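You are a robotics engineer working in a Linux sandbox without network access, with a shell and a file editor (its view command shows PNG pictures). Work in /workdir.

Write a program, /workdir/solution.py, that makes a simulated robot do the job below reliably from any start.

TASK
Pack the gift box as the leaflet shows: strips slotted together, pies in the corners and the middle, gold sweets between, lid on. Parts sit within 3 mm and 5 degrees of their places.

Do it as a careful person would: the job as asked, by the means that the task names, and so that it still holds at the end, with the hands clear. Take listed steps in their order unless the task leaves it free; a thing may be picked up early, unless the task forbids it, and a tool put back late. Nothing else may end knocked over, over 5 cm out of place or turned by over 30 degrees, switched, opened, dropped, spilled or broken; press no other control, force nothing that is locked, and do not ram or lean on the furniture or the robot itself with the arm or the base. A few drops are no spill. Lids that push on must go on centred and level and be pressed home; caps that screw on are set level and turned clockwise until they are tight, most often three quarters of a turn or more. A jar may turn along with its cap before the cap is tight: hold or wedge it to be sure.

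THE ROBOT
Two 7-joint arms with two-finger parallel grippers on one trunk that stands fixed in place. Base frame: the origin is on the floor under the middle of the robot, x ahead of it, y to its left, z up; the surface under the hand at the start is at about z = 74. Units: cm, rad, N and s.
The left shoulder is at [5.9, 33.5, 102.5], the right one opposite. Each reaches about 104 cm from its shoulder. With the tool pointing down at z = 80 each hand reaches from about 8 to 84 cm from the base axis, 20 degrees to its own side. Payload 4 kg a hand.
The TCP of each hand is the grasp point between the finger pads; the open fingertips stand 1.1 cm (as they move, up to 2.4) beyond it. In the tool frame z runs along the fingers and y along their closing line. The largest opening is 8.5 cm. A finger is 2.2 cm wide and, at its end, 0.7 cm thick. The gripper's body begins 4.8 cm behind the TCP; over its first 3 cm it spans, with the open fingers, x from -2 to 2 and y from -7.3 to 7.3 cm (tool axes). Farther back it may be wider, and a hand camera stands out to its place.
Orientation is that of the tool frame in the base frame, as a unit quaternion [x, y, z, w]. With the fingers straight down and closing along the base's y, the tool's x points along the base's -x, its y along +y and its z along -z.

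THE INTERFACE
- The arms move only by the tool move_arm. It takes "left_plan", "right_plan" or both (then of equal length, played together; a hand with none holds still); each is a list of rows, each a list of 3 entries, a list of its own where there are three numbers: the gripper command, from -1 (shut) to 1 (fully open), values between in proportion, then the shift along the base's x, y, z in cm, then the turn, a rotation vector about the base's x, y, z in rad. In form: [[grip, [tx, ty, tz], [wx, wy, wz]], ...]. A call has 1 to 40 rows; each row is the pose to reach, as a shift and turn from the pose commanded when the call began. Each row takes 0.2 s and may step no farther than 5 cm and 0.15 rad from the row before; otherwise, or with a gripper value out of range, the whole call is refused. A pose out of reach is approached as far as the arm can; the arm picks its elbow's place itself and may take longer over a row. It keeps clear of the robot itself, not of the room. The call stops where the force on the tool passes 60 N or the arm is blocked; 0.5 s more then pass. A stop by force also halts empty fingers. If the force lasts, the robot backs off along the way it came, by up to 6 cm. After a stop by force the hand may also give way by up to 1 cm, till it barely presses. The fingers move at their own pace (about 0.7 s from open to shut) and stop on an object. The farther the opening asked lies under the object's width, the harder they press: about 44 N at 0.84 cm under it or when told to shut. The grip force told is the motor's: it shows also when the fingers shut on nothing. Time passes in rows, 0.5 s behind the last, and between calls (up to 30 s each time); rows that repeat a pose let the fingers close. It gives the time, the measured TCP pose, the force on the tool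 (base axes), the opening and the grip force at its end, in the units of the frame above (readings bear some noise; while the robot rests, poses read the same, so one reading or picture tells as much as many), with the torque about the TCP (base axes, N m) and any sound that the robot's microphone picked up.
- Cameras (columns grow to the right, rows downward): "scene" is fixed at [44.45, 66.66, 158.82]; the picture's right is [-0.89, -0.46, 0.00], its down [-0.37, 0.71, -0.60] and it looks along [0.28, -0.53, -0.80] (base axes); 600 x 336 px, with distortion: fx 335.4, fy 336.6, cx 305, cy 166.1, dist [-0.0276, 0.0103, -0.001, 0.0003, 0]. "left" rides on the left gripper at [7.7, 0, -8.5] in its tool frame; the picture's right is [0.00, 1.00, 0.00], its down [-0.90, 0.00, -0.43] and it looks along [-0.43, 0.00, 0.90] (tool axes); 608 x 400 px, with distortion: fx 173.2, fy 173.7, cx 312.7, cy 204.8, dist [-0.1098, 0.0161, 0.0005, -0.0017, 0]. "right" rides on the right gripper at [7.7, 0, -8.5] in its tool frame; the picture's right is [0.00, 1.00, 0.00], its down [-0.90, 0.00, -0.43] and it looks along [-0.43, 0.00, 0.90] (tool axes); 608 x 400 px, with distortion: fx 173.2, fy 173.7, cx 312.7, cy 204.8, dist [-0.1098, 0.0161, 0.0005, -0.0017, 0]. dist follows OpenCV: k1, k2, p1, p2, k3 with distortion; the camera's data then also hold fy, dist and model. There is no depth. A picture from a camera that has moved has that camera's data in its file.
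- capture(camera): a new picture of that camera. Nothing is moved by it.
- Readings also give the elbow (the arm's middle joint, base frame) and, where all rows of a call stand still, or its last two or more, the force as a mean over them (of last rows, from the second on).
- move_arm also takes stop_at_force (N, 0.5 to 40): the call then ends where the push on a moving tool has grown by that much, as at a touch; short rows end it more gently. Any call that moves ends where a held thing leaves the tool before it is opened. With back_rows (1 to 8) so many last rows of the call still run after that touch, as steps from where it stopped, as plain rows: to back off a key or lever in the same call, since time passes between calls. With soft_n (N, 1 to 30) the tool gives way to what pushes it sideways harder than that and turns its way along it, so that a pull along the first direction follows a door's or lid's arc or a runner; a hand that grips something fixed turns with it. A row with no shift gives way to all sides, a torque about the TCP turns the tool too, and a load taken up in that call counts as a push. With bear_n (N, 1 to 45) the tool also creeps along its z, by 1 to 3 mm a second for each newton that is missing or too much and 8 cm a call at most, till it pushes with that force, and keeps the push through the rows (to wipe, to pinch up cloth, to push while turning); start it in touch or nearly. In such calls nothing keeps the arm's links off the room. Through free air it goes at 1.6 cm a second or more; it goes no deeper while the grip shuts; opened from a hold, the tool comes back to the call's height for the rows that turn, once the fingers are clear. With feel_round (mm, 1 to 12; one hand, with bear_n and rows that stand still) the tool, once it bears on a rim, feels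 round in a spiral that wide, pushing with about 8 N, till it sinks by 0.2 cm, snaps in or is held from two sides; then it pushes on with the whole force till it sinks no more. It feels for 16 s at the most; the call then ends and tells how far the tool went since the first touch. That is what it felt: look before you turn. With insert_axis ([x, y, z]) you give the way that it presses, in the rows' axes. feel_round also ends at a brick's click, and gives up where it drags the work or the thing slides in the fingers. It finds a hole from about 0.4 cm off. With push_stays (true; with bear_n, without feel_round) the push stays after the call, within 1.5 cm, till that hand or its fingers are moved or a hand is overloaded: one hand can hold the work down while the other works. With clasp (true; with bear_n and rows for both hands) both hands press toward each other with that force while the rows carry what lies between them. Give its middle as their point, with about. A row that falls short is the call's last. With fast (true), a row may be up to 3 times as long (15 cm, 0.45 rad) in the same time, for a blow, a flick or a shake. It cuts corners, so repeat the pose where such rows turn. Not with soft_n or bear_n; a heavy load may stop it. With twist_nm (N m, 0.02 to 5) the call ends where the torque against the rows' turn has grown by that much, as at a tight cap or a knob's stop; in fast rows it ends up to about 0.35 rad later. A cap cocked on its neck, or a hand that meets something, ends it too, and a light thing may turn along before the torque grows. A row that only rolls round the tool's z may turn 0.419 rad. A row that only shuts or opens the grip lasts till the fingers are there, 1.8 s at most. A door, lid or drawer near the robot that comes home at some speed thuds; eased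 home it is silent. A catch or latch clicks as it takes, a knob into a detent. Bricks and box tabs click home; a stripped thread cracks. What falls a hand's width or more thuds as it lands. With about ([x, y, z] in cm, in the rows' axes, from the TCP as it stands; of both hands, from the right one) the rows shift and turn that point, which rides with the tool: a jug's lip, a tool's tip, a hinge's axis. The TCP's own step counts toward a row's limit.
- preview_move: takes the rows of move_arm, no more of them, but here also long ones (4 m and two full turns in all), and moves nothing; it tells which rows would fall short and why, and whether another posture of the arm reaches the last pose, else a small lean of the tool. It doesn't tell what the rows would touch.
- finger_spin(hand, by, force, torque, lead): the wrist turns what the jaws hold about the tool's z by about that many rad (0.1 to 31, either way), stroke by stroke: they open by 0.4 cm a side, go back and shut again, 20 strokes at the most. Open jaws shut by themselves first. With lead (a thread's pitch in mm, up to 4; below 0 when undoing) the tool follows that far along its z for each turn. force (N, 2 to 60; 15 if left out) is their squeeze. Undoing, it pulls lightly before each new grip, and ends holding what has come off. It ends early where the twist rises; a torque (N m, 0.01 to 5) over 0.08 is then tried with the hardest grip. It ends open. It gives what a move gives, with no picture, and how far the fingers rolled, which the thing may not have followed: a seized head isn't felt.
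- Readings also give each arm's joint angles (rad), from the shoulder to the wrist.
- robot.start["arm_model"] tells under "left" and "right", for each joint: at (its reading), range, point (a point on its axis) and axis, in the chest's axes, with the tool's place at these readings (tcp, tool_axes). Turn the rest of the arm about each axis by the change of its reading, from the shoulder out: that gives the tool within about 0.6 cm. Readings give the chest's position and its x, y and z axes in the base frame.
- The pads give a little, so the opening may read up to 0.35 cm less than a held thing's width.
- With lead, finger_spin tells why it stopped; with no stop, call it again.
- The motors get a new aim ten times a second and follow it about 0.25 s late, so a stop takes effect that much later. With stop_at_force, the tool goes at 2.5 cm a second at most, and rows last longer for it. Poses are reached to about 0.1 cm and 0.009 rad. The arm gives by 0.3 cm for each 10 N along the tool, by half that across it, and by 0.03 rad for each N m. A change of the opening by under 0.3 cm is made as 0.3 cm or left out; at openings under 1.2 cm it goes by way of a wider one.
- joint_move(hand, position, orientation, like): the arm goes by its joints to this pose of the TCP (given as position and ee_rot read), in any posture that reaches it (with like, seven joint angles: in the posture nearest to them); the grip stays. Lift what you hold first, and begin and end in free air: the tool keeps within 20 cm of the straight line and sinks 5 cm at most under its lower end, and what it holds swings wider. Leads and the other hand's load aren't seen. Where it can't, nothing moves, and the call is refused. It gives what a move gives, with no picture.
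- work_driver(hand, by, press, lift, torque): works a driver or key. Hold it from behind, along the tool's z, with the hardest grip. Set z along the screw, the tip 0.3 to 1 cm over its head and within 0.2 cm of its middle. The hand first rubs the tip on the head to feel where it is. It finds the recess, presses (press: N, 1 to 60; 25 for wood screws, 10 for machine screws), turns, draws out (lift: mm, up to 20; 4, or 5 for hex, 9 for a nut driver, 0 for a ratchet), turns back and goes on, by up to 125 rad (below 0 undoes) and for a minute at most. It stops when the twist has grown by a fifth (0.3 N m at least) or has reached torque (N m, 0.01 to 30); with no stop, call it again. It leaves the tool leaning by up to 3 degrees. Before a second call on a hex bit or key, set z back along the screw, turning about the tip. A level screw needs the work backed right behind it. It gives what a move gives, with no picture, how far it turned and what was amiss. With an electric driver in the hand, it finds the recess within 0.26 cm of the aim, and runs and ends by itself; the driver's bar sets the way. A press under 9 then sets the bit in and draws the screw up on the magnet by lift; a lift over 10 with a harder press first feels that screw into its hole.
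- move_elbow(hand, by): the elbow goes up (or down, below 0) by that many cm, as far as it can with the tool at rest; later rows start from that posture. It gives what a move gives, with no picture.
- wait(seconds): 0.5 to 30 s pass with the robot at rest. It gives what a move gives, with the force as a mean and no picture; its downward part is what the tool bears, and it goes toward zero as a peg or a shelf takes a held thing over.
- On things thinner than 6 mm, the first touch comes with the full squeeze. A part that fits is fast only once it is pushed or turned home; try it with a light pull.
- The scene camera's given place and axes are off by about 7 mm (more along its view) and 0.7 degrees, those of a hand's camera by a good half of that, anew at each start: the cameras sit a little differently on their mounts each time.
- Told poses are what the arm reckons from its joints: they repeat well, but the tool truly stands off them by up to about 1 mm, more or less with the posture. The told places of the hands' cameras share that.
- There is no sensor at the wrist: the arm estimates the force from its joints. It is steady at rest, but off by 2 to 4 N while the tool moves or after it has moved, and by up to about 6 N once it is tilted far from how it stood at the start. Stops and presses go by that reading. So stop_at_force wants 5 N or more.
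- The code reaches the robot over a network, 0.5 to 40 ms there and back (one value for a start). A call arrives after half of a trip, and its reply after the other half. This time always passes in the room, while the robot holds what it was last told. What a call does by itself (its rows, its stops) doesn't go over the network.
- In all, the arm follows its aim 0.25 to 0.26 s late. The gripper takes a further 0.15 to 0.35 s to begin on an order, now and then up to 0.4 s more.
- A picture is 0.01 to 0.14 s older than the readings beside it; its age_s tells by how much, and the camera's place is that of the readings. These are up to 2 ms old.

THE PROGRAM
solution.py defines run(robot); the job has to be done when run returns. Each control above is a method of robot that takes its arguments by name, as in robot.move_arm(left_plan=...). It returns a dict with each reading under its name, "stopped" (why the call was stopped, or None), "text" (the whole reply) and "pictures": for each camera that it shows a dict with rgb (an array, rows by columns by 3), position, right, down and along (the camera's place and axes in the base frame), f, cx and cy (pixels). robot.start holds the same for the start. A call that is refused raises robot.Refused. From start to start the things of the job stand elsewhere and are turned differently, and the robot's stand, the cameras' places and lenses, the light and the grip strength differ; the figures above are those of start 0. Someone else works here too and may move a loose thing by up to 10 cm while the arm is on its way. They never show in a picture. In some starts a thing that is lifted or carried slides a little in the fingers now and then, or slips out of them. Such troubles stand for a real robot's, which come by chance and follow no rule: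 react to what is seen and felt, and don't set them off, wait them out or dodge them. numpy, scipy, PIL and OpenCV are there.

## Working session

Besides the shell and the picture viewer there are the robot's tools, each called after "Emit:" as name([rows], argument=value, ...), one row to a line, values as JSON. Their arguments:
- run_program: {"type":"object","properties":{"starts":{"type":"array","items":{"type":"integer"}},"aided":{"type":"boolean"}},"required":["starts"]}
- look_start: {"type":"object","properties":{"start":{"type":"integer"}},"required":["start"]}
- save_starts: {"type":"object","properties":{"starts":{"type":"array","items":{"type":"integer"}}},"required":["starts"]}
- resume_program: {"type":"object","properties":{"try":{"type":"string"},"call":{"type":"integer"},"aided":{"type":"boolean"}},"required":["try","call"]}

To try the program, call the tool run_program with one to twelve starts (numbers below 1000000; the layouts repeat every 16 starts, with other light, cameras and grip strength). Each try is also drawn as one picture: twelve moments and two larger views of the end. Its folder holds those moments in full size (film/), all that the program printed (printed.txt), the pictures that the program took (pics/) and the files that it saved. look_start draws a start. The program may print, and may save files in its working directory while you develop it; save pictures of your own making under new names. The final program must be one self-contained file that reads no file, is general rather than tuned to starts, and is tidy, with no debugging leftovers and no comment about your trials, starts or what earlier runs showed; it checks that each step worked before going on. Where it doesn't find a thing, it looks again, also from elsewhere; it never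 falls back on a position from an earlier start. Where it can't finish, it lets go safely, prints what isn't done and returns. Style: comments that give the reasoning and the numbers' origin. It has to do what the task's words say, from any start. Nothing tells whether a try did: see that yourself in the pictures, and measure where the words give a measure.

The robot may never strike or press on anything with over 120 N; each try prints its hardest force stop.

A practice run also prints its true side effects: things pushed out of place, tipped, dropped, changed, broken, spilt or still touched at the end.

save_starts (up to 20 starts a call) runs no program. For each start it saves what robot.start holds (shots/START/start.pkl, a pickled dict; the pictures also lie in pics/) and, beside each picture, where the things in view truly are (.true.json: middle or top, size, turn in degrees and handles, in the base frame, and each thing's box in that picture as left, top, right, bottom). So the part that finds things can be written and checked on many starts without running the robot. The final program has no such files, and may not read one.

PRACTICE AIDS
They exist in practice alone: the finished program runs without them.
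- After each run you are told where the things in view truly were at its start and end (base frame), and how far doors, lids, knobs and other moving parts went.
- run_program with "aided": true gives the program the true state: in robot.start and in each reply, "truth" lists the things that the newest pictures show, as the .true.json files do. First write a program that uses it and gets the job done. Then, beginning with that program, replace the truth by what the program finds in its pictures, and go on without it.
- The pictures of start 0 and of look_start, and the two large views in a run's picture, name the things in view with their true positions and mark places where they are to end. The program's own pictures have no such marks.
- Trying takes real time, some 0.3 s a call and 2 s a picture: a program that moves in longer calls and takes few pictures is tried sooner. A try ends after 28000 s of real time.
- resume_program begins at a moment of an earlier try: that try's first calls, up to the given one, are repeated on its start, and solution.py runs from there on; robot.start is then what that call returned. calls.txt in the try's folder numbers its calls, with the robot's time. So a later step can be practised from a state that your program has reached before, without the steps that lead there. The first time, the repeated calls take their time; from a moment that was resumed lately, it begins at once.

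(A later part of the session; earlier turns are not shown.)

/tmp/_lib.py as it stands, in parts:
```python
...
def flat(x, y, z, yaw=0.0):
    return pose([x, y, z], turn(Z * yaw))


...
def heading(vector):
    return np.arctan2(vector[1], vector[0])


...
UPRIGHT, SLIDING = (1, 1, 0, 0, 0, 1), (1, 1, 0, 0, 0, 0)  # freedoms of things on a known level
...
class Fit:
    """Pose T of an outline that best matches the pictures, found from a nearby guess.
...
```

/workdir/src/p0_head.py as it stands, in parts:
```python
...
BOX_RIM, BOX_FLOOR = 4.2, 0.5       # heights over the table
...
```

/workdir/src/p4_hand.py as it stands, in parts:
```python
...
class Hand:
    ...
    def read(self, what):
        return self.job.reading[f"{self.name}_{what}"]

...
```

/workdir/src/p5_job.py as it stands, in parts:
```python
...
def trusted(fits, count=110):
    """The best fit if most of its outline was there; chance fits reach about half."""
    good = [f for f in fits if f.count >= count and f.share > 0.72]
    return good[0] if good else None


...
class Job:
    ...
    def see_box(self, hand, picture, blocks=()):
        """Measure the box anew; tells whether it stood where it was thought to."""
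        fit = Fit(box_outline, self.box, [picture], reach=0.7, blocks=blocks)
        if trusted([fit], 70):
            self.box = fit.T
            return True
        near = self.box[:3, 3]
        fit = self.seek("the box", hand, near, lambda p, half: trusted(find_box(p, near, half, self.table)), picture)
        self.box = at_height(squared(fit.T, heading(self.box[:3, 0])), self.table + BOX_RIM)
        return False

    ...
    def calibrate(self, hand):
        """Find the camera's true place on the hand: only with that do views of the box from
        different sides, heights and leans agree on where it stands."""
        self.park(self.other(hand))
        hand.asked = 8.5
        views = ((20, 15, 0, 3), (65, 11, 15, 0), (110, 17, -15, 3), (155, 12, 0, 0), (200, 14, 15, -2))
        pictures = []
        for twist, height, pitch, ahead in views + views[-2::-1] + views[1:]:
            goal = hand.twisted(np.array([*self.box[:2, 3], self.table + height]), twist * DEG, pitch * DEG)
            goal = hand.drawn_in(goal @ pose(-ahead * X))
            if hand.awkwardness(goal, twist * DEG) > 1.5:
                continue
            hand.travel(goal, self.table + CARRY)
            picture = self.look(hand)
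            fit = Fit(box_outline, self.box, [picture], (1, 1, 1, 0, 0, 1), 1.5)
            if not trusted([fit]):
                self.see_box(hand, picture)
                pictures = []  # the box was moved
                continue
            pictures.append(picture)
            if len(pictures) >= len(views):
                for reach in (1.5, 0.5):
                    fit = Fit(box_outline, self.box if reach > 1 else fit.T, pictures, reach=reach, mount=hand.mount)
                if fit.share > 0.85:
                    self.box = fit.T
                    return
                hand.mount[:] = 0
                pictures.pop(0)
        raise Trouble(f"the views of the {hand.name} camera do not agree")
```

```bash
cd /workdir && cat src/p6_parts.py; cat dev/dbg.py dev/mk.sh dev/lib.py
```

```text
    # -- Strips

    def best_turn(self, hand, place, held, turns):
        """Of a symmetric thing's equal turns at place, the one that suits the arm best."""
        options = [place @ flat(0, 0, 0, k * 2 * np.pi / turns) for k in range(turns)]
        return min(options, key=lambda T: hand.awkwardness(T @ inverse(held)))

    def choose_strip(self, slots_up):
        """Look down on the rack and take the nearest strip whose slots point that way."""
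        hand, near = self.left, self.rack[:3, 3]
        hand.asked = 8.5
        view = self.best_turn(hand, self.rack, inverse(tool_pose([1.5, 0, 11], 0)), 2) @ tool_pose([1.5, 0, 11], 0)
        hand.travel(hand.drawn_in(view), self.table + CARRY)

        def find(picture, half):
            fits = [(notch_depth(picture, f.T), f.T) for f in self.loose_strips(picture, near, half - 5)]
            wanted = [T for depth, T in fits if (depth > 0.22) == slots_up]
            if wanted:
                self.strips = [T for _, T in fits]
            return wanted

        wanted = self.seek("a strip with its slots " + ("up" if slots_up else "down"), hand, near, find, self.look(hand))
        return min(wanted, key=lambda T: gap(T, pose(hand.shoulder)))

    def pick_strip(self, slots_up):
        """Returns the strip's pose in the hand."""
        hand = self.left
        strip = self.choose_strip(slots_up)
        for roll in np.array([0, 2, -2, 4, -4, 6, -6]) * DEG:  # a strip at the end of the reach may lean a little
            grip = tool_pose([0, 0, 2.3], 0, 0, roll)  # the tips reach down 1.2 cm, clear of the rack
            strip = self.best_turn(hand, strip, inverse(grip), 2)
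            if hand.stretch(raised(strip @ grip, 2.5)) < REACH[1] + 1:
                break
        hand.asked = 2.2
        hand.travel(raised(strip @ grip, 2.5), self.table + 6.5)
        picture = self.look(hand)
        fit = Fit(strip_outline, strip, [picture], reach=0.6)
        if not trusted([fit], 50):
            raise Trouble("the strip is no longer where it was")
        hand.settle(raised(fit.T @ grip, 2))
        if hand.lower((fit.T @ grip)[2, 3], step=0.4) > 0.3:
            raise Trouble("the fingers met something over the strip")
        hand.grip(0)
        if not 0.12 < hand.opening < 0.5:
            raise Trouble("the fingers missed the strip")
        hand.holding = True
        held = inverse(hand.tool) @ fit.T
        hand.move(raised(hand.tool, 1.5), 1)
        # The pads square the strip up and centre it between them.
        return pose([held[0, 3], 0, held[2, 3]], DOWN)

    def place_strip(self, held, groove):
        hand = self.left
        groove = inverse(self.box) @ self.best_turn(hand, self.box @ groove, held, 2)
        over = BOX_RIM - BOX_FLOOR + 0.6  # the strip's foot this far over its seat clears the rim
        hand.travel(raised(self.box @ groove @ inverse(held), over), self.table + CARRY, 3)
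        for _ in range(5):
            picture = self.look(hand)
            fit = Fit(strip_outline, hand.tool @ held, [picture], (1, 0.2, 0, 0, 0, 0.2), 0.8)
            if not trusted([fit], 25):
                raise Trouble("the strip is not in the fingers as it was")
            held = inverse(hand.tool) @ fit.T
            if not self.see_box(hand, picture, [(fit.T, STRIP / 2 + 0.15)]):
                hand.travel(raised(self.box @ groove @ inverse(held), over), self.table + CARRY, 3)
                continue
            seat = self.box @ groove @ inverse(held)
            off = hand.miss(raised(seat, over))
            hand.settle(raised(seat, over))
            if off[0] > 0.3:
                continue
            if hand.lower(seat[2, 3] - 0.1) < 0.35:
                break
            hand.move(raised(seat, over), 1)
        else:
            raise Trouble("the strip does not go into its grooves")
        hand.grip(1.6)
        hand.holding = False
        hand.move(raised(hand.tool, 6), 2)
        self.seated.append(groove)

    def pack_strips(self):
        self.park(self.right)
        z = BOX_FLOOR + STRIP[2] / 2 - BOX_RIM
        for groove in (flat(GROOVE, 0, z, np.pi / 2), flat(-GROOVE, 0, z, np.pi / 2),
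                       flat(0, -GROOVE, z), flat(0, GROOVE, z)):
            self.attempt("a strip", lambda: self.place_strip(self.pick_strip(len(self.seated) < 2), groove))

    # -- Pies and sweets

    def tip_floor(self, tool, opening):
        """How low over the box's floor the fingertips may go with the hand over that place. A finger
        is 2.2 by 0.7 cm for its last 0.45 cm; above that a link, 1.5 cm wide, makes it 1.35 thick."""
        T, low = inverse(self.box) @ tool, 0.0
        for depth, half, thick in ((0, 1.1, 0.7), (0.55, 0.75, 1.35)):
            u, v = np.meshgrid(np.linspace(-half, half, 12), opening / 2 + np.linspace(0, thick, 8))
            points = np.c_[u.ravel(), v.ravel(), 0 * u.ravel() + tip_length(opening) - depth]
            xy = np.abs(apply(T, np.vstack([points, points * [1, -1, 1]]))[:, :2])
            if (xy > BOX_HALF - BOX_WALL - 0.1).any():
                low = max(low, BOX_RIM - BOX_FLOOR + 0.1 - depth)
            if (np.abs(xy - GROOVE) < STRIP[1] / 2 + 0.1).any():
                low = max(low, STRIP[2] + 0.1 - depth)
        return low + 1.1 * abs(tool[2, 0])

    def pick_treat(self, kind, offset):
        """Take the nearest treat of that kind, offset along the tool's x; returns its pose in the hand."""
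        hand = self.right
        tips, squeeze, _ = TREAT_GRIP[kind]
        near = min((T for k, T in self.treats if k == kind), key=lambda T: gap(T, pose(hand.shoulder)), default=self.slate)

        def find(picture, half):
            found = self.loose_treats(picture, near[:3, 3], half - 5)
            if any(k == kind for k, _ in found):
                self.treats = found
                return [T for k, T in found if k == kind]

        treat = min(self.seek("a " + kind, hand, near[:3, 3], find), key=lambda T: gap(T, near))
        others = [T[:3, 3] for _, T in self.treats if T is not treat]

        def cost(T):
            fingers = apply(T, [[x, y, 0] for x in (-0.7, 0.7) for y in (-3.1, 3.1)])
            room = min((np.linalg.norm((fingers - p)[:, :2], axis=1).min() for p in others), default=9)
            return hand.awkwardness(raised(T, 3.5), 25 * DEG) + 3 * max(0, 3.0 - room) + 2 * abs(T[2, 0])

        options = []
        for twist, pitch in itertools.product(np.arange(0, 200, 10) * DEG, np.arange(0, 28, 3) * DEG):
            T = hand.twisted(treat[:3, 3] + tips * Z, twist, pitch)
            options.append(T @ pose([-offset, 0, -tip_length(squeeze)]))
        grip = min(options, key=cost)
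        treat = flat(*treat[:3, 3], hand.split(grip)[0])
        grip = inverse(treat) @ grip
        hand.asked = 4.9
        hand.travel(raised(treat @ grip, 3), self.table + 8)
        fit = Fit(TREAT_OUTLINE[kind], treat, [self.look(hand)], SLIDING, 0.7)
        if not trusted([fit], 20):
            raise Trouble(f"the {kind} is no longer where it was")
        hand.settle(raised(fit.T @ grip, 2.2))
        if hand.lower((fit.T @ grip)[2, 3], force=5, step=0.4) > 0.3:
            raise Trouble(f"the fingers met something beside the {kind}")
        hand.grip(squeeze)
        hand.holding = True
        held = inverse(hand.tool) @ fit.T
        held[1, 3] = 0
        self.treats = [(k, T) for k, T in self.treats if gap(T, treat) > 2]
        return held

    def place_treat(self, cell, place, held):
        hand, outline = self.right, TREAT_OUTLINE[cell.kind]
        release = TREAT_GRIP[cell.kind][2]
        over = BOX_RIM - BOX_FLOOR + 0.5
        hand.travel(raised(self.box @ place @ inverse(held), over), self.table + CARRY, 3)
        for _ in range(4):
            picture = self.look(hand)
            fit = Fit(outline, hand.tool @ held, [picture], (1, 0.1, 0, 0, 0, 0), 0.7)
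            if not trusted([fit], 12):
                raise Trouble(f"the {cell.kind} is not in the fingers as it was")
            held = inverse(hand.tool) @ fit.T
            if self.see_box(hand, picture, [block([-2, -2, 0], [2, 2, 2.7], fit.T)]):
                break
            hand.travel(raised(self.box @ place @ inverse(held), over), self.table + CARRY, 3)
        else:
            raise Trouble("the box does not stay in one place")
        seat = self.box @ place @ inverse(held)
        tips = apply(seat, Z * tip_length(release))[2] - self.table - BOX_FLOOR
        goal = raised(seat, max(0.05, self.tip_floor(seat, release) - tips))
        hand.settle(raised(seat, over))
        if hand.lower(goal[2, 3] + 0.5, force=5, step=0.4) > 0.2:
            raise Trouble(f"the {cell.kind} met something over its cell")
        hand.settle(goal)
        hand.grip(release)
        hand.holding = False
        hand.move(raised(hand.tool, 4), 1.5)
        cell.filled = True
        self.check_treat(cell)

    def check_treat(self, cell):
        """How far the treat stands from the middle of its cell, seen from straight above."""
        hand = self.right
        point = apply(self.box, cell.middle)
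        view = tool_pose([*point[:2], self.table + 9], hand.split(hand.tool)[0]) @ pose(-5 * X)
        hand.asked = 8.5
        hand.move(hand.drawn_in(view))
        picture = self.look(hand)
        self.see_box(hand, picture)
        fit = Fit(TREAT_OUTLINE[cell.kind], self.box @ pose(cell.middle), [picture], SLIDING, 0.9, self.box_blocks())
        return fit

    def fill(self, cell):
        hand = self.right
        # In a corner the hand stands 0.5 cm nearer the box's middle than the pie, to clear the walls.
        inward = pose(-0.5 * X * cell.corner) @ tool_pose(4 * Z, 0)
        base = flat(*cell.middle, cell.yaw)
        turns = 2 if cell.middle[:2].any() else 4
        k = min(range(turns), key=lambda k: hand.awkwardness(self.box @ base @ inward @ flat(0, 0, 0, k * 2 * np.pi / turns)))
        offset = -0.5 * cell.corner * (1, -1)[k % 2]
        self.place_treat(cell, base @ flat(0, 0, 0, -k * 2 * np.pi / turns), self.pick_treat(cell.kind, offset))

    def pack_treats(self):
        self.park(self.left)
        for cell in self.cells:
            self.attempt("a " + cell.kind, lambda: self.fill(cell))

    # -- Lid

    def knob_grip(self):
        """The most upright grip on the knob that is in reach, the camera on top where it leans."""
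        hand = self.left
        for pitch in np.arange(0, 76, 2.5) * DEG:
            # The lowest corner of a fingertip stays 0.45 cm over the lid.
            height = 0.45 + tip_length(2 * KNOB_RADIUS) * np.cos(pitch) + 1.1 * np.sin(pitch)
            back = (height - KNOB_HEIGHT / 2) * np.tan(pitch) * 0.5
            point = self.lid[:3, 3] + height * Z - min(back, 0.8) * along(hand.azimuth(self.lid[:3, 3]))
            grip = hand.twisted(point, np.pi, -pitch)
            if hand.stretch(raised(grip, 5)) < REACH[1] + pitch:
                break
        return grip

    def pick_lid(self):
        hand = self.left
        picture = None
        for _ in range(4):
            near = self.lid[:3, 3]
            hand.asked = 6.5
            grip = inverse(self.lid) @ self.knob_grip()
            hand.travel(hand.drawn_in(raised(self.lid @ grip, 4.5)), self.table + CARRY + 2)
            picture = self.look(hand)
            fit = Fit(lid_outline, self.lid, [picture], reach=1.0)
            if trusted([fit], 80):
                self.lid = fit.T
                break
            fit = self.seek("the lid", hand, near, lambda p, half: trusted(find_lid(p, near, half, near[2]), 90), picture)
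            self.lid = at_height(fit.T, near[2])
        else:
            raise Trouble("the lid does not stay in one place")
        hand.settle(raised(self.lid @ grip, 2.5))
        if hand.lower((self.lid @ grip)[2, 3], step=0.4) > 0.3:
            raise Trouble("the fingers met something over the knob")
        hand.grip(0)
        if abs(hand.opening - 2 * KNOB_RADIUS) > 0.4:
            raise Trouble("the fingers missed the knob")
        hand.holding = True
        return inverse(hand.tool) @ self.lid

    def place_lid(self, held):
        hand = self.left
        seat = inverse(self.box) @ self.best_turn(hand, raised(self.box, LID_PLATE), held, 4)
        hand.move(hand.drawn_in(raised(hand.tool, 5.5), 73), 2)
        # Straight back first: the leaflet stands beside the lid's way to the box.
        goal = raised(self.box @ seat @ inverse(held), 2.5)
        hand.move(pose([min(hand.tool[0, 3], goal[0, 3] + 8), hand.tool[1, 3], hand.tool[2, 3]], hand.tool[:3, :3]), 3)
        hand.move(goal, 3)
        for _ in range(2):
            fit = Fit(lid_outline, hand.tool @ held, [self.look(hand)], (1, 1, 1, 1, 1, 1), 1.0)
            if not trusted([fit], 60):
                raise Trouble("the lid is not in the fingers as it was")
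            held = inverse(hand.tool) @ fit.T
            goal = self.box @ seat @ inverse(held)
            hand.settle(raised(goal, 1.2))
        left = hand.lower(goal[2, 3] - 0.5, force=10, step=0.2) - 0.5
        print("lid over seat", left)
        hand.grip(5.5)
        hand.holding = False
        hand.move(raised(hand.tool, 5), 2)

    def close_box(self):
        self.park(self.right)
        self.see_box(self.left, self.look_at(self.left, self.box[:3, 3], 11, 120 * DEG))
        self.attempt("the lid", lambda: self.place_lid(self.pick_lid()))

    # -- The whole

    def let_go(self):
        """Put down whatever is held on what lies under it, and lift both hands clear."""
        for hand in self.hands:
            if hand.holding:
                hand.lower(self.table + 2.5, force=5)
                hand.holding = False
            if hand.tool[2, 3] < self.table + CARRY:
                hand.grip(min(hand.opening + 0.8, 8.5))
                hand.move(hand.drawn_in(at_height(hand.tool, self.table + CARRY + 1), 73), 2)

    def attempt(self, what, step, tries=4):
        for _ in range(tries):
            try:
                return step()
            except Trouble as trouble:
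                print(f"{what}: {trouble}")
                self.let_go()
        raise Trouble(f"gave up on {what}")

    def do(self):
        self.survey()
        self.fetch_box()
        self.touch_floor()
        for hand in (self.right, self.left):
            self.calibrate(hand)
        self.pack_strips()
        self.fetch_box()
        self.pack_treats()
        self.close_box()
        for hand in self.hands:
            self.park(hand)


def run(robot):
    job = Job(robot)
    try:
        job.do()
    except (Trouble, robot.Refused) as trouble:
        print("not done:", trouble)
        job.let_go()


# ---------------- development logging (not part of the final program) ----------------
import pickle as _pk, traceback as _tb, time as _tm
_LOG=[]; _REC=[]
def _f(v): return np.array2string(np.asarray(v,float),precision=2,suppress_small=True,separator=',',max_line_width=400).replace(' ','')
def _log(*a): _LOG.append(' '.join(str(x) for x in a))
class _Rob:
    def __init__(s,r): s.r=r; s.start=r.start; s.Refused=r.Refused; s.truth={}; s.n=0; s.rec('start',{},r.start)
    def rec(s,name,kw,out):
        o={k:v for k,v in out.items() if k!='pictures'}
        o['pictures']={c:dict(p,rgb=cv2.imencode('.png',np.asarray(p['rgb']))[1]) for c,p in out.get('pictures',{}).items()}
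        _REC.append((name,kw,o)); s.last_truth=out.get('truth') or []
    def __getattr__(s,name):
        def call(**kw):
            out=getattr(s.r,name)(**kw); s.n+=1; s.rec(name,kw,out)
            if name=='move_arm':
                h='left' if 'left_plan' in kw else 'right'; rows=kw[h+'_plan']
                _log('   #%d t%.0f'%(s.n,out['time']),h[0],len(rows),_f(rows[-1][1]),'->',_f(out[h+'_position']),'w%.2f/%.2f'%((rows[-1][0]+1)*4.25,out[h+'_grip_width']),'g%.1f'%out[h+'_grasp_force'],'F',_f(out[h+'_wrist_force']),'j7 %.2f'%out[h+'_joint angles'][6],'e',np.round(out[h+'_elbow']).astype(int).tolist(),out['stopped'] or '',*[f'{k}={out[k]}' for k in out if 'sound' in k or 'heard' in k])
            elif name=='capture': _log('   #%d'%s.n,'capture',kw['camera'])
            else: _log('   #%d'%s.n,name)
            return out
        return call
_fit0=Fit.__init__
def _fit(self,outline,guess,pictures,*a,**k):
    _fit0(self,outline,guess,pictures,*a,**k)
    import sys
    who=sys._getframe(1).f_code.co_name
    if who.startswith('find_') or who.startswith('<') or who=='loose_treats' or not hasattr(self,'step'): return
    nm={box_outline:'wooden',lid_outline:'lid',strip_outline:'card',TREAT_OUTLINE['pie']:'pie',TREAT_OUTLINE['sweet']:'sweet'}.get(outline,'?')
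    ts=[t for t in _R.last_truth if nm in t['name']]; e=''
    if ts:
        t=min(ts,key=lambda t:np.linalg.norm(np.array(t['centre'][:2])-self.T[:2,3]))
        e='TRUE-est %s tilt %s'%(_f(np.array(t['centre'])-self.T[:3,3]-[0,0,{'wooden':-2.1,'lid':.5,'card':0,'pie':1.35,'sweet':1.3}[nm]]),t.get('tilt'))
    _log('  FIT',who,nm,'n%d s%.2f'%(self.count,self.share),_f(self.T[:3,3]),'step',_f(self.step*[1,1,1,57,57,57,1]),e,('mount '+_f(k['mount']*[1,1,1,57,57,57])) if 'mount' in k else '')
Fit.__init__=_fit
def _wrap(name):
    f=getattr(Job,name)
    def g(self,*a,**k):
        _log('>>',name,'#%d'%_R.n); return f(self,*a,**k)
    setattr(Job,name,g)
for _n in [n for n in vars(Job) if n.split('_')[0] in('pick','place','check','calibrate','fetch','touch','survey','seek','let','mend','rescue','relay','centre')]: _wrap(_n)
_run=run; _print=print
def print(*a): _log('PRINT',*a); _print('#%d'%_R.n,*a)
def run(robot):
    global _R
    _R=_Rob(robot); t0=_tm.time()
    try: _run(_R)
    except Exception: _log(_tb.format_exc()); _print(_tb.format_exc()[-900:])
    _print('calls',_R.n,'real %.0f'%(_tm.time()-t0))
    if not getattr(robot,'replay',0):
        open('log.txt','w').write('\n'.join(_LOG)+'\n'); _pk.dump(_REC,open('rec.pkl','wb'))
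#!/bin/bash
cd /workdir; cat src/p*.py > /tmp/final.py; cat /tmp/final.py dev/dbg.py $@ > solution.py; python3 -m py_compile solution.py && python3 -m pyflakes /tmp/final.py 2>/dev/null
import sys,pickle,glob,json,time
sys.path.insert(0,'/workdir/dev')
def build(parts):
    return ''.join(open(f).read() for p in parts for f in sorted(glob.glob(f'/workdir/src/{p}*.py')))
exec(compile(build(['p0','p1','p2','p3']),'/tmp/_lib.py','exec')); open('/tmp/_lib.py','w').write(build(['p0','p1','p2','p3']))
RUNS={i:'011_start%d'%i for i in (1,2,3,4,5,6,8,9,10,11,12,13)}; RUNS[7]='010_start7'
def camT(n,c):
    _s=pickle.load(open(f'/workdir/shots/{n}/start.pkl','rb'))
    return inverse(pose(_s[c+'_position'],Rotation.from_quat(_s[c+'_ee_rot']).as_matrix()))@Picture(_s['pictures'][c],np.zeros(6),[]).told
def start_truth(i):
    T={}
    for f in glob.glob(f'/workdir/shots/{i}/**/*.true.json',recursive=True):
        J=json.load(open(f)); J=J.get('things',J) if isinstance(J,dict) else J
        for t in J: T[(t['name'],tuple(np.round(t['centre'][:2],0)))]=t
    return list(T.values())
def old(run,widths={},mounts=None):
    mounts=mounts or {c:np.zeros(6) for c in('left','right','scene')}; out=[]
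    for k,(t,c,r) in enumerate(pickle.load(open(f'/workdir/runs/{run}/shots.pkl','rb'))):
        p=Picture(r['pictures'][c],mounts[c],[]); p.tag=t; p.cam=c; p.truth=r.get('truth',[])
        if c!='scene':
            p.tool=p.told@inverse(camT(int(run.split('start')[1]),c)); p.w=widths.get(k,5.0 if (run[:3] in('010','011') and k in(13,14,15)) else 8.5); p.blocks=hand_blocks(p.tool,p.w,True)
        out.append(p)
    return out
def tiles(ims,cols,out='/tmp/m.png',scale=1):
    h=max(i.shape[0] for i in ims); w=max(i.shape[1] for i in ims)
    M=np.zeros(((len(ims)+cols-1)//cols*h,cols*w,3),np.uint8)
    for k,im in enumerate(ims):
        im=np.clip(im,0,255).astype(np.uint8)
        if im.ndim==2: im=np.dstack([im]*3)
        M[k//cols*h:k//cols*h+im.shape[0],k%cols*w:k%cols*w+im.shape[1]]=im
    if scale!=1: M=cv2.resize(M,None,fx=scale,fy=scale,interpolation=cv2.INTER_AREA if scale<1 else cv2.INTER_CUBIC)
    cv2.imwrite(out,M[...,::-1])
def calib(S,cam,ks):
    P=[S[k] for k in ks]; f=find_box(P[-1],[66,8],25,74)[0]
    P=[p for p in P if Fit(box_outline,f.T,[p],[1,1,1,0,0,1],1.2).share>.75]
    T=f.T.copy(); T[2,3]=78.2
    for r in (1.2,.5): f=Fit(box_outline,T,P,[1,1,0,0,0,1],r,mount=P[0].mount); T=f.T
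    return f,len(P)
def draw(p,f,scale=3,pad=12):
    for (q,local,uv,n,real,ids) in f.seen:
        if q is p: break
    else: return np.zeros((10,10,3))
    m=p.project(apply(f.T,local)); lo=np.maximum(m.min(0).astype(int)-pad,0); hi=m.max(0).astype(int)+pad
    im=cv2.resize(np.ascontiguousarray(p.rgb[lo[1]:hi[1],lo[0]:hi[0]]),None,fx=scale,fy=scale,interpolation=cv2.INTER_CUBIC).clip(0,255).astype(np.uint8)
    for a,b,r in zip(m,uv,real):
        cv2.circle(im,tuple(((a-lo+.5)*scale).astype(int).tolist()),1,(0,255,0) if r and np.linalg.norm(a-b)<3 else (0,0,255),-1)
    return im[::-1,::-1]
```

```bash
cd /workdir && sed -i "s/if not getattr(robot,'replay',0):/if type(robot).__name__!='Replay':/" dev/dbg.py && dev/mk.sh && python3 dev/mont.py 2>&1 | head -3; cat dev/mont.py
```

```text
import sys, cv2, numpy as np
# usage: mont.py out cols scale rot files...
out,cols,scale,rot=sys.argv[1],int(sys.argv[2]),float(sys.argv[3]),int(sys.argv[4])
ims=[]
for f in sys.argv[5:]:
    im=cv2.imread(f)
    if rot: im=im[::-1,::-1].copy()
    im=cv2.resize(im,None,fx=scale,fy=scale,interpolation=cv2.INTER_CUBIC if scale>=1 else cv2.INTER_AREA)
    cv2.putText(im,f.split('/')[-1][:-4],(4,16),0,0.5,(0,255,255),1)
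    ims.append(im)
h=max(i.shape[0] for i in ims); w=max(i.shape[1] for i in ims)
rows=(len(ims)+cols-1)//cols
M=np.zeros((rows*h,cols*w,3),np.uint8)
for k,im in enumerate(ims):
    M[(k//cols)*h:(k//cols)*h+im.shape[0],(k%cols)*w:(k%cols)*w+im.shape[1]]=im
cv2.imwrite(out,M)
```

Emit:
run_program(starts=[3], aided=true)

```text
start 3: the program ran to its end; ended at 35 s after 17 calls; force stops 0; side effects: none; picture: runs/013_start3/film.png
truly, at the start (base frame, cm): wooden gift box middle [66.5, 8.4, 76.1], turned -89.0 degrees; slotted card strip middle [53.0, 31.6, 75.7], turned -86.0 degrees; slotted card strip middle [56.6, 31.8, 75.7], turned -86.0 degrees; slotted card strip middle [60.2, 32.1, 75.7], turned -86.0 degrees; slotted card strip middle [63.8, 32.3, 75.7], turned -86.0 degrees; little pie middle [59.9, -14.3, 76.2], turned -96.0 degrees; foil wrapped sweet middle [65.6, -29.4, 76.1], turned -59.0 degrees; little pie middle [59.2, -21.5, 76.2], turned -22.0 degrees; foil wrapped sweet middle [74.3, -15.8, 76.1], turned 15.0 degrees; little pie middle [58.5, -28.7, 76.2], turned 52.0 degrees; foil wrapped sweet middle [73.5, -23.0, 76.1], turned 89.0 degrees; little pie middle [67.1, -15.1, 76.2], turned 126.0 degrees; foil wrapped sweet middle [72.8, -30.1, 76.1], turned 163.0 degrees; little pie middle [66.4, -22.2, 76.2], turned -160.0 degrees; gift box lid middle [87.8, 26.5, 75.5], turned -99.0 degrees; slate board middle [66.4, -22.2, 74.4], turned -96.0 degrees
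truly, at the end (base frame, cm): wooden gift box middle [66.5, 8.4, 76.1], turned -89.0 degrees; slotted card strip middle [53.0, 31.6, 75.7], turned -86.0 degrees; slotted card strip middle [56.6, 31.8, 75.7], turned -86.0 degrees; slotted card strip middle [60.2, 32.1, 75.7], turned -86.0 degrees; slotted card strip middle [63.8, 32.3, 75.7], turned -86.0 degrees; little pie middle [59.9, -14.3, 76.2], turned -96.0 degrees; foil wrapped sweet middle [65.6, -29.4, 76.1], turned -59.0 degrees; little pie middle [59.2, -21.5, 76.2], turned -22.0 degrees; foil wrapped sweet middle [74.3, -15.8, 76.1], turned 15.0 degrees; little pie middle [58.5, -28.7, 76.2], turned 52.0 degrees; foil wrapped sweet middle [73.5, -23.0, 76.1], turned 89.0 degrees; little pie middle [67.1, -15.1, 76.2], turned 126.0 degrees; foil wrapped sweet middle [72.8, -30.1, 76.1], turned 163.0 degrees; little pie middle [66.4, -22.2, 76.2], turned -160.0 degrees; gift box lid middle [87.8, 26.5, 75.5], turned -99.0 degrees; strip rest middle [58.4, 32.0, 74.7], turned -86.0 degrees
#17 not done: the right arm fell short
calls 17 real 70
```

```bash
cd /workdir && cat runs/013_start3/log.txt | cut -c1-240
```

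```text
>> survey #0
   #1 t2 l 6 [4.23,7.91,-5.88] -> [47.98,22.02,103.01] w8.50/8.53 g0.2 F [-0.3,1.2,1.5] j7 2.92 e [10, 34, 144] 
   #2 capture left
   #3 t4 r 6 [0.03,3.56,-0.58] -> [47.99,-22.04,103.03] w8.50/8.53 g0.1 F [0.3,-0.7,1.7] j7 2.51 e [14, -43, 142] 
   #4 capture right
   #5 capture scene
>> seek #5
>> fetch_box #5
   #6 t13 r 8 [-7.99,-7.96,-5.03] -> [40.03,-29.94,98.02] w8.50/8.53 g0.0 F [1.4,-0.9,-0.2] j7 2.28 e [16, -45, 142] 
   #7 t17 l 17 [9.95,-13.98,-18.52] -> [58.,8.,84.44] w3.40/3.45 g0.0 F [-1.5,1.,1.2] j7 1.04 e [34, 22, 131] 
   #8 capture left
  FIT see_box wooden n149 s0.59 [67.05,8.13,78.2] step [0.47,-0.07,0.,0.,0.,-0.48,0.37] TRUE-est [-0.55,0.27,-0.] tilt 0 
>> seek #8
   #9 t20 l 1 [0.39,0.07,0.06] -> [58.36,8.1,84.56] w3.40/3.45 g0.0 F [-0.9,2.2,2.1] j7 1.06 e [35, 22, 131] 
   #10 capture left
  FIT see_box wooden n149 s0.59 [67.01,8.17,78.2] step [-0.03,0.02,0.,0.,0.,0.02,0.29] TRUE-est [-0.51,0.23,-0.] tilt 0 
>> seek #10
   #11 t23 l 1 [0.,-0.,-0.06] -> [58.35,8.08,84.56] w3.40/3.45 g0.1 F [-0.9,2.2,2.] j7 1.06 e [35, 22, 131] 
   #12 capture left
  FIT see_box wooden n150 s0.59 [67.01,8.16,78.2] step [-0.,-0.03,0.,0.,0.,-0.01,0.28] TRUE-est [-0.51,0.24,-0.] tilt 0 
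>> seek #12
   #13 t26 l 1 [0.02,0.01,-0.06] -> [58.39,8.01,84.49] w3.40/3.45 g0.0 F [-0.3,2.8,1.5] j7 1.04 e [35, 22, 131] 
   #14 capture left
  FIT see_box wooden n148 s0.58 [67.03,8.18,78.2] step [0.01,-0.01,0.,0.,0.,0.03,0.29] TRUE-est [-0.53,0.22,-0.] tilt 0 
>> seek #14
>> touch_floor #14
   #15 t28 l 3 [0.,0.,3.51] -> [58.31,8.12,87.93] w3.40/3.45 g0.2 F [-0.8,1.5,1.9] j7 1.04 e [34, 22, 132] 
   #16 t31 l 11 [-18.31,21.88,10.07] -> [40.09,29.94,98.04] w3.40/3.45 g0.1 F [0.4,1.5,0.8] j7 2.62 e [13, 36, 144] 
   #17 t35 r 14 [27.,38.14,-12.8] -> [66.1,6.96,85.52] w0.00/0.00 g22.6 F [1.,-0.6,1.] j7 2.69 e [41, -11, 111] 
PRINT not done: the right arm fell short
>> let_go #17
```

```bash
cd /workdir && python3 - <<'E'
import re
p='src/p5_job.py'; s=open(p).read()
s=s.replace('''        fit = Fit(box_outline, self.box, [picture], reach=0.7, blocks=blocks)
        if trusted([fit], 70):
            self.box = fit.T
            return True
''','''        # Until the camera is calibrated, its own error shows as height and lean of the box.
        freedom, reach = (UPRIGHT, 0.7) if hand.mount.any() else ((1, 1, 1, 0.2, 0.2, 1), 1.3)
        fit = Fit(box_outline, self.box, [picture], freedom, reach, blocks)
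        if trusted([fit], 70):
            self.box = flat(*fit.T[:2, 3], self.table + BOX_RIM, heading(fit.T[:3, 0]))
            return True
''')
s=s.replace("fit = Fit(box_outline, self.box, [picture], (1, 1, 1, 0, 0, 1), 1.5)","fit = Fit(box_outline, self.box, [picture], (1, 1, 1, 0.2, 0.2, 1), 1.5)")
open(p,'w').write(s)
E
dev/mk.sh
```

```text
(no output)
```

Emit:
run_program(starts=[3], aided=true)

```text
start 3: the program ran to its end; ended at 289 s after 206 calls; force stops 0; side effects: gift pie4 broken; picture: runs/014_start3/film.png
truly, at the start (base frame, cm): wooden gift box middle [66.5, 8.4, 76.1], turned -89.0 degrees; slotted card strip middle [53.0, 31.6, 75.7], turned -86.0 degrees; slotted card strip middle [56.6, 31.8, 75.7], turned -86.0 degrees; slotted card strip middle [60.2, 32.1, 75.7], turned -86.0 degrees; slotted card strip middle [63.8, 32.3, 75.7], turned -86.0 degrees; little pie middle [59.9, -14.3, 76.2], turned -96.0 degrees; foil wrapped sweet middle [65.6, -29.4, 76.1], turned -59.0 degrees; little pie middle [59.2, -21.5, 76.2], turned -22.0 degrees; foil wrapped sweet middle [74.3, -15.8, 76.1], turned 15.0 degrees; little pie middle [58.5, -28.7, 76.2], turned 52.0 degrees; foil wrapped sweet middle [73.5, -23.0, 76.1], turned 89.0 degrees; little pie middle [67.1, -15.1, 76.2], turned 126.0 degrees; foil wrapped sweet middle [72.8, -30.1, 76.1], turned 163.0 degrees; little pie middle [66.4, -22.2, 76.2], turned -160.0 degrees; gift box lid middle [87.8, 26.5, 75.5], turned -99.0 degrees; slate board middle [66.4, -22.2, 74.4], turned -96.0 degrees
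truly, at the end (base frame, cm): wooden gift box middle [56.6, 2.4, 76.1], turned -89.0 degrees; slotted card strip middle [59.4, 2.5, 75.6], turned -89.0 degrees; slotted card strip middle [53.8, 2.3, 75.6], turned -89.0 degrees; slotted card strip middle [56.6, -0.4, 75.6], turned -179.0 degrees; slotted card strip middle [56.5, 5.2, 75.6], turned -179.0 degrees; little pie middle [62.8, 3.3, 76.3], turned 79.0 degrees; foil wrapped sweet middle [65.6, -29.4, 76.1], turned -59.0 degrees; little pie middle [62.7, 9.0, 78.3], turned -147.0 degrees; foil wrapped sweet middle [74.3, -15.8, 76.1], turned 15.0 degrees; little pie middle [61.6, 8.4, 75.9], turned -54.0 degrees; foil wrapped sweet middle [73.5, -23.0, 76.1], turned 89.0 degrees; little pie middle [67.1, -15.1, 76.2], turned 126.0 degrees; foil wrapped sweet middle [72.8, -30.1, 76.1], turned 163.0 degrees; little pie middle [66.4, -22.1, 76.2], turned -157.0 degrees; gift box lid middle [87.8, 26.5, 75.5], turned -99.0 degrees; slate board middle [66.4, -22.2, 74.4], turned -96.0 degrees
#149 a pie: the pie is not in the fingers as it was
#168 a pie: the pie is not in the fingers as it was
#187 a pie: the pie is not in the fingers as it was
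#203 a pie: the right arm was stopped: stopped in row 4 (right hand): the held thing left the tool; the commanded pose is now the measured one
#206 not done: gave up on a pie
calls 206 real 598
```

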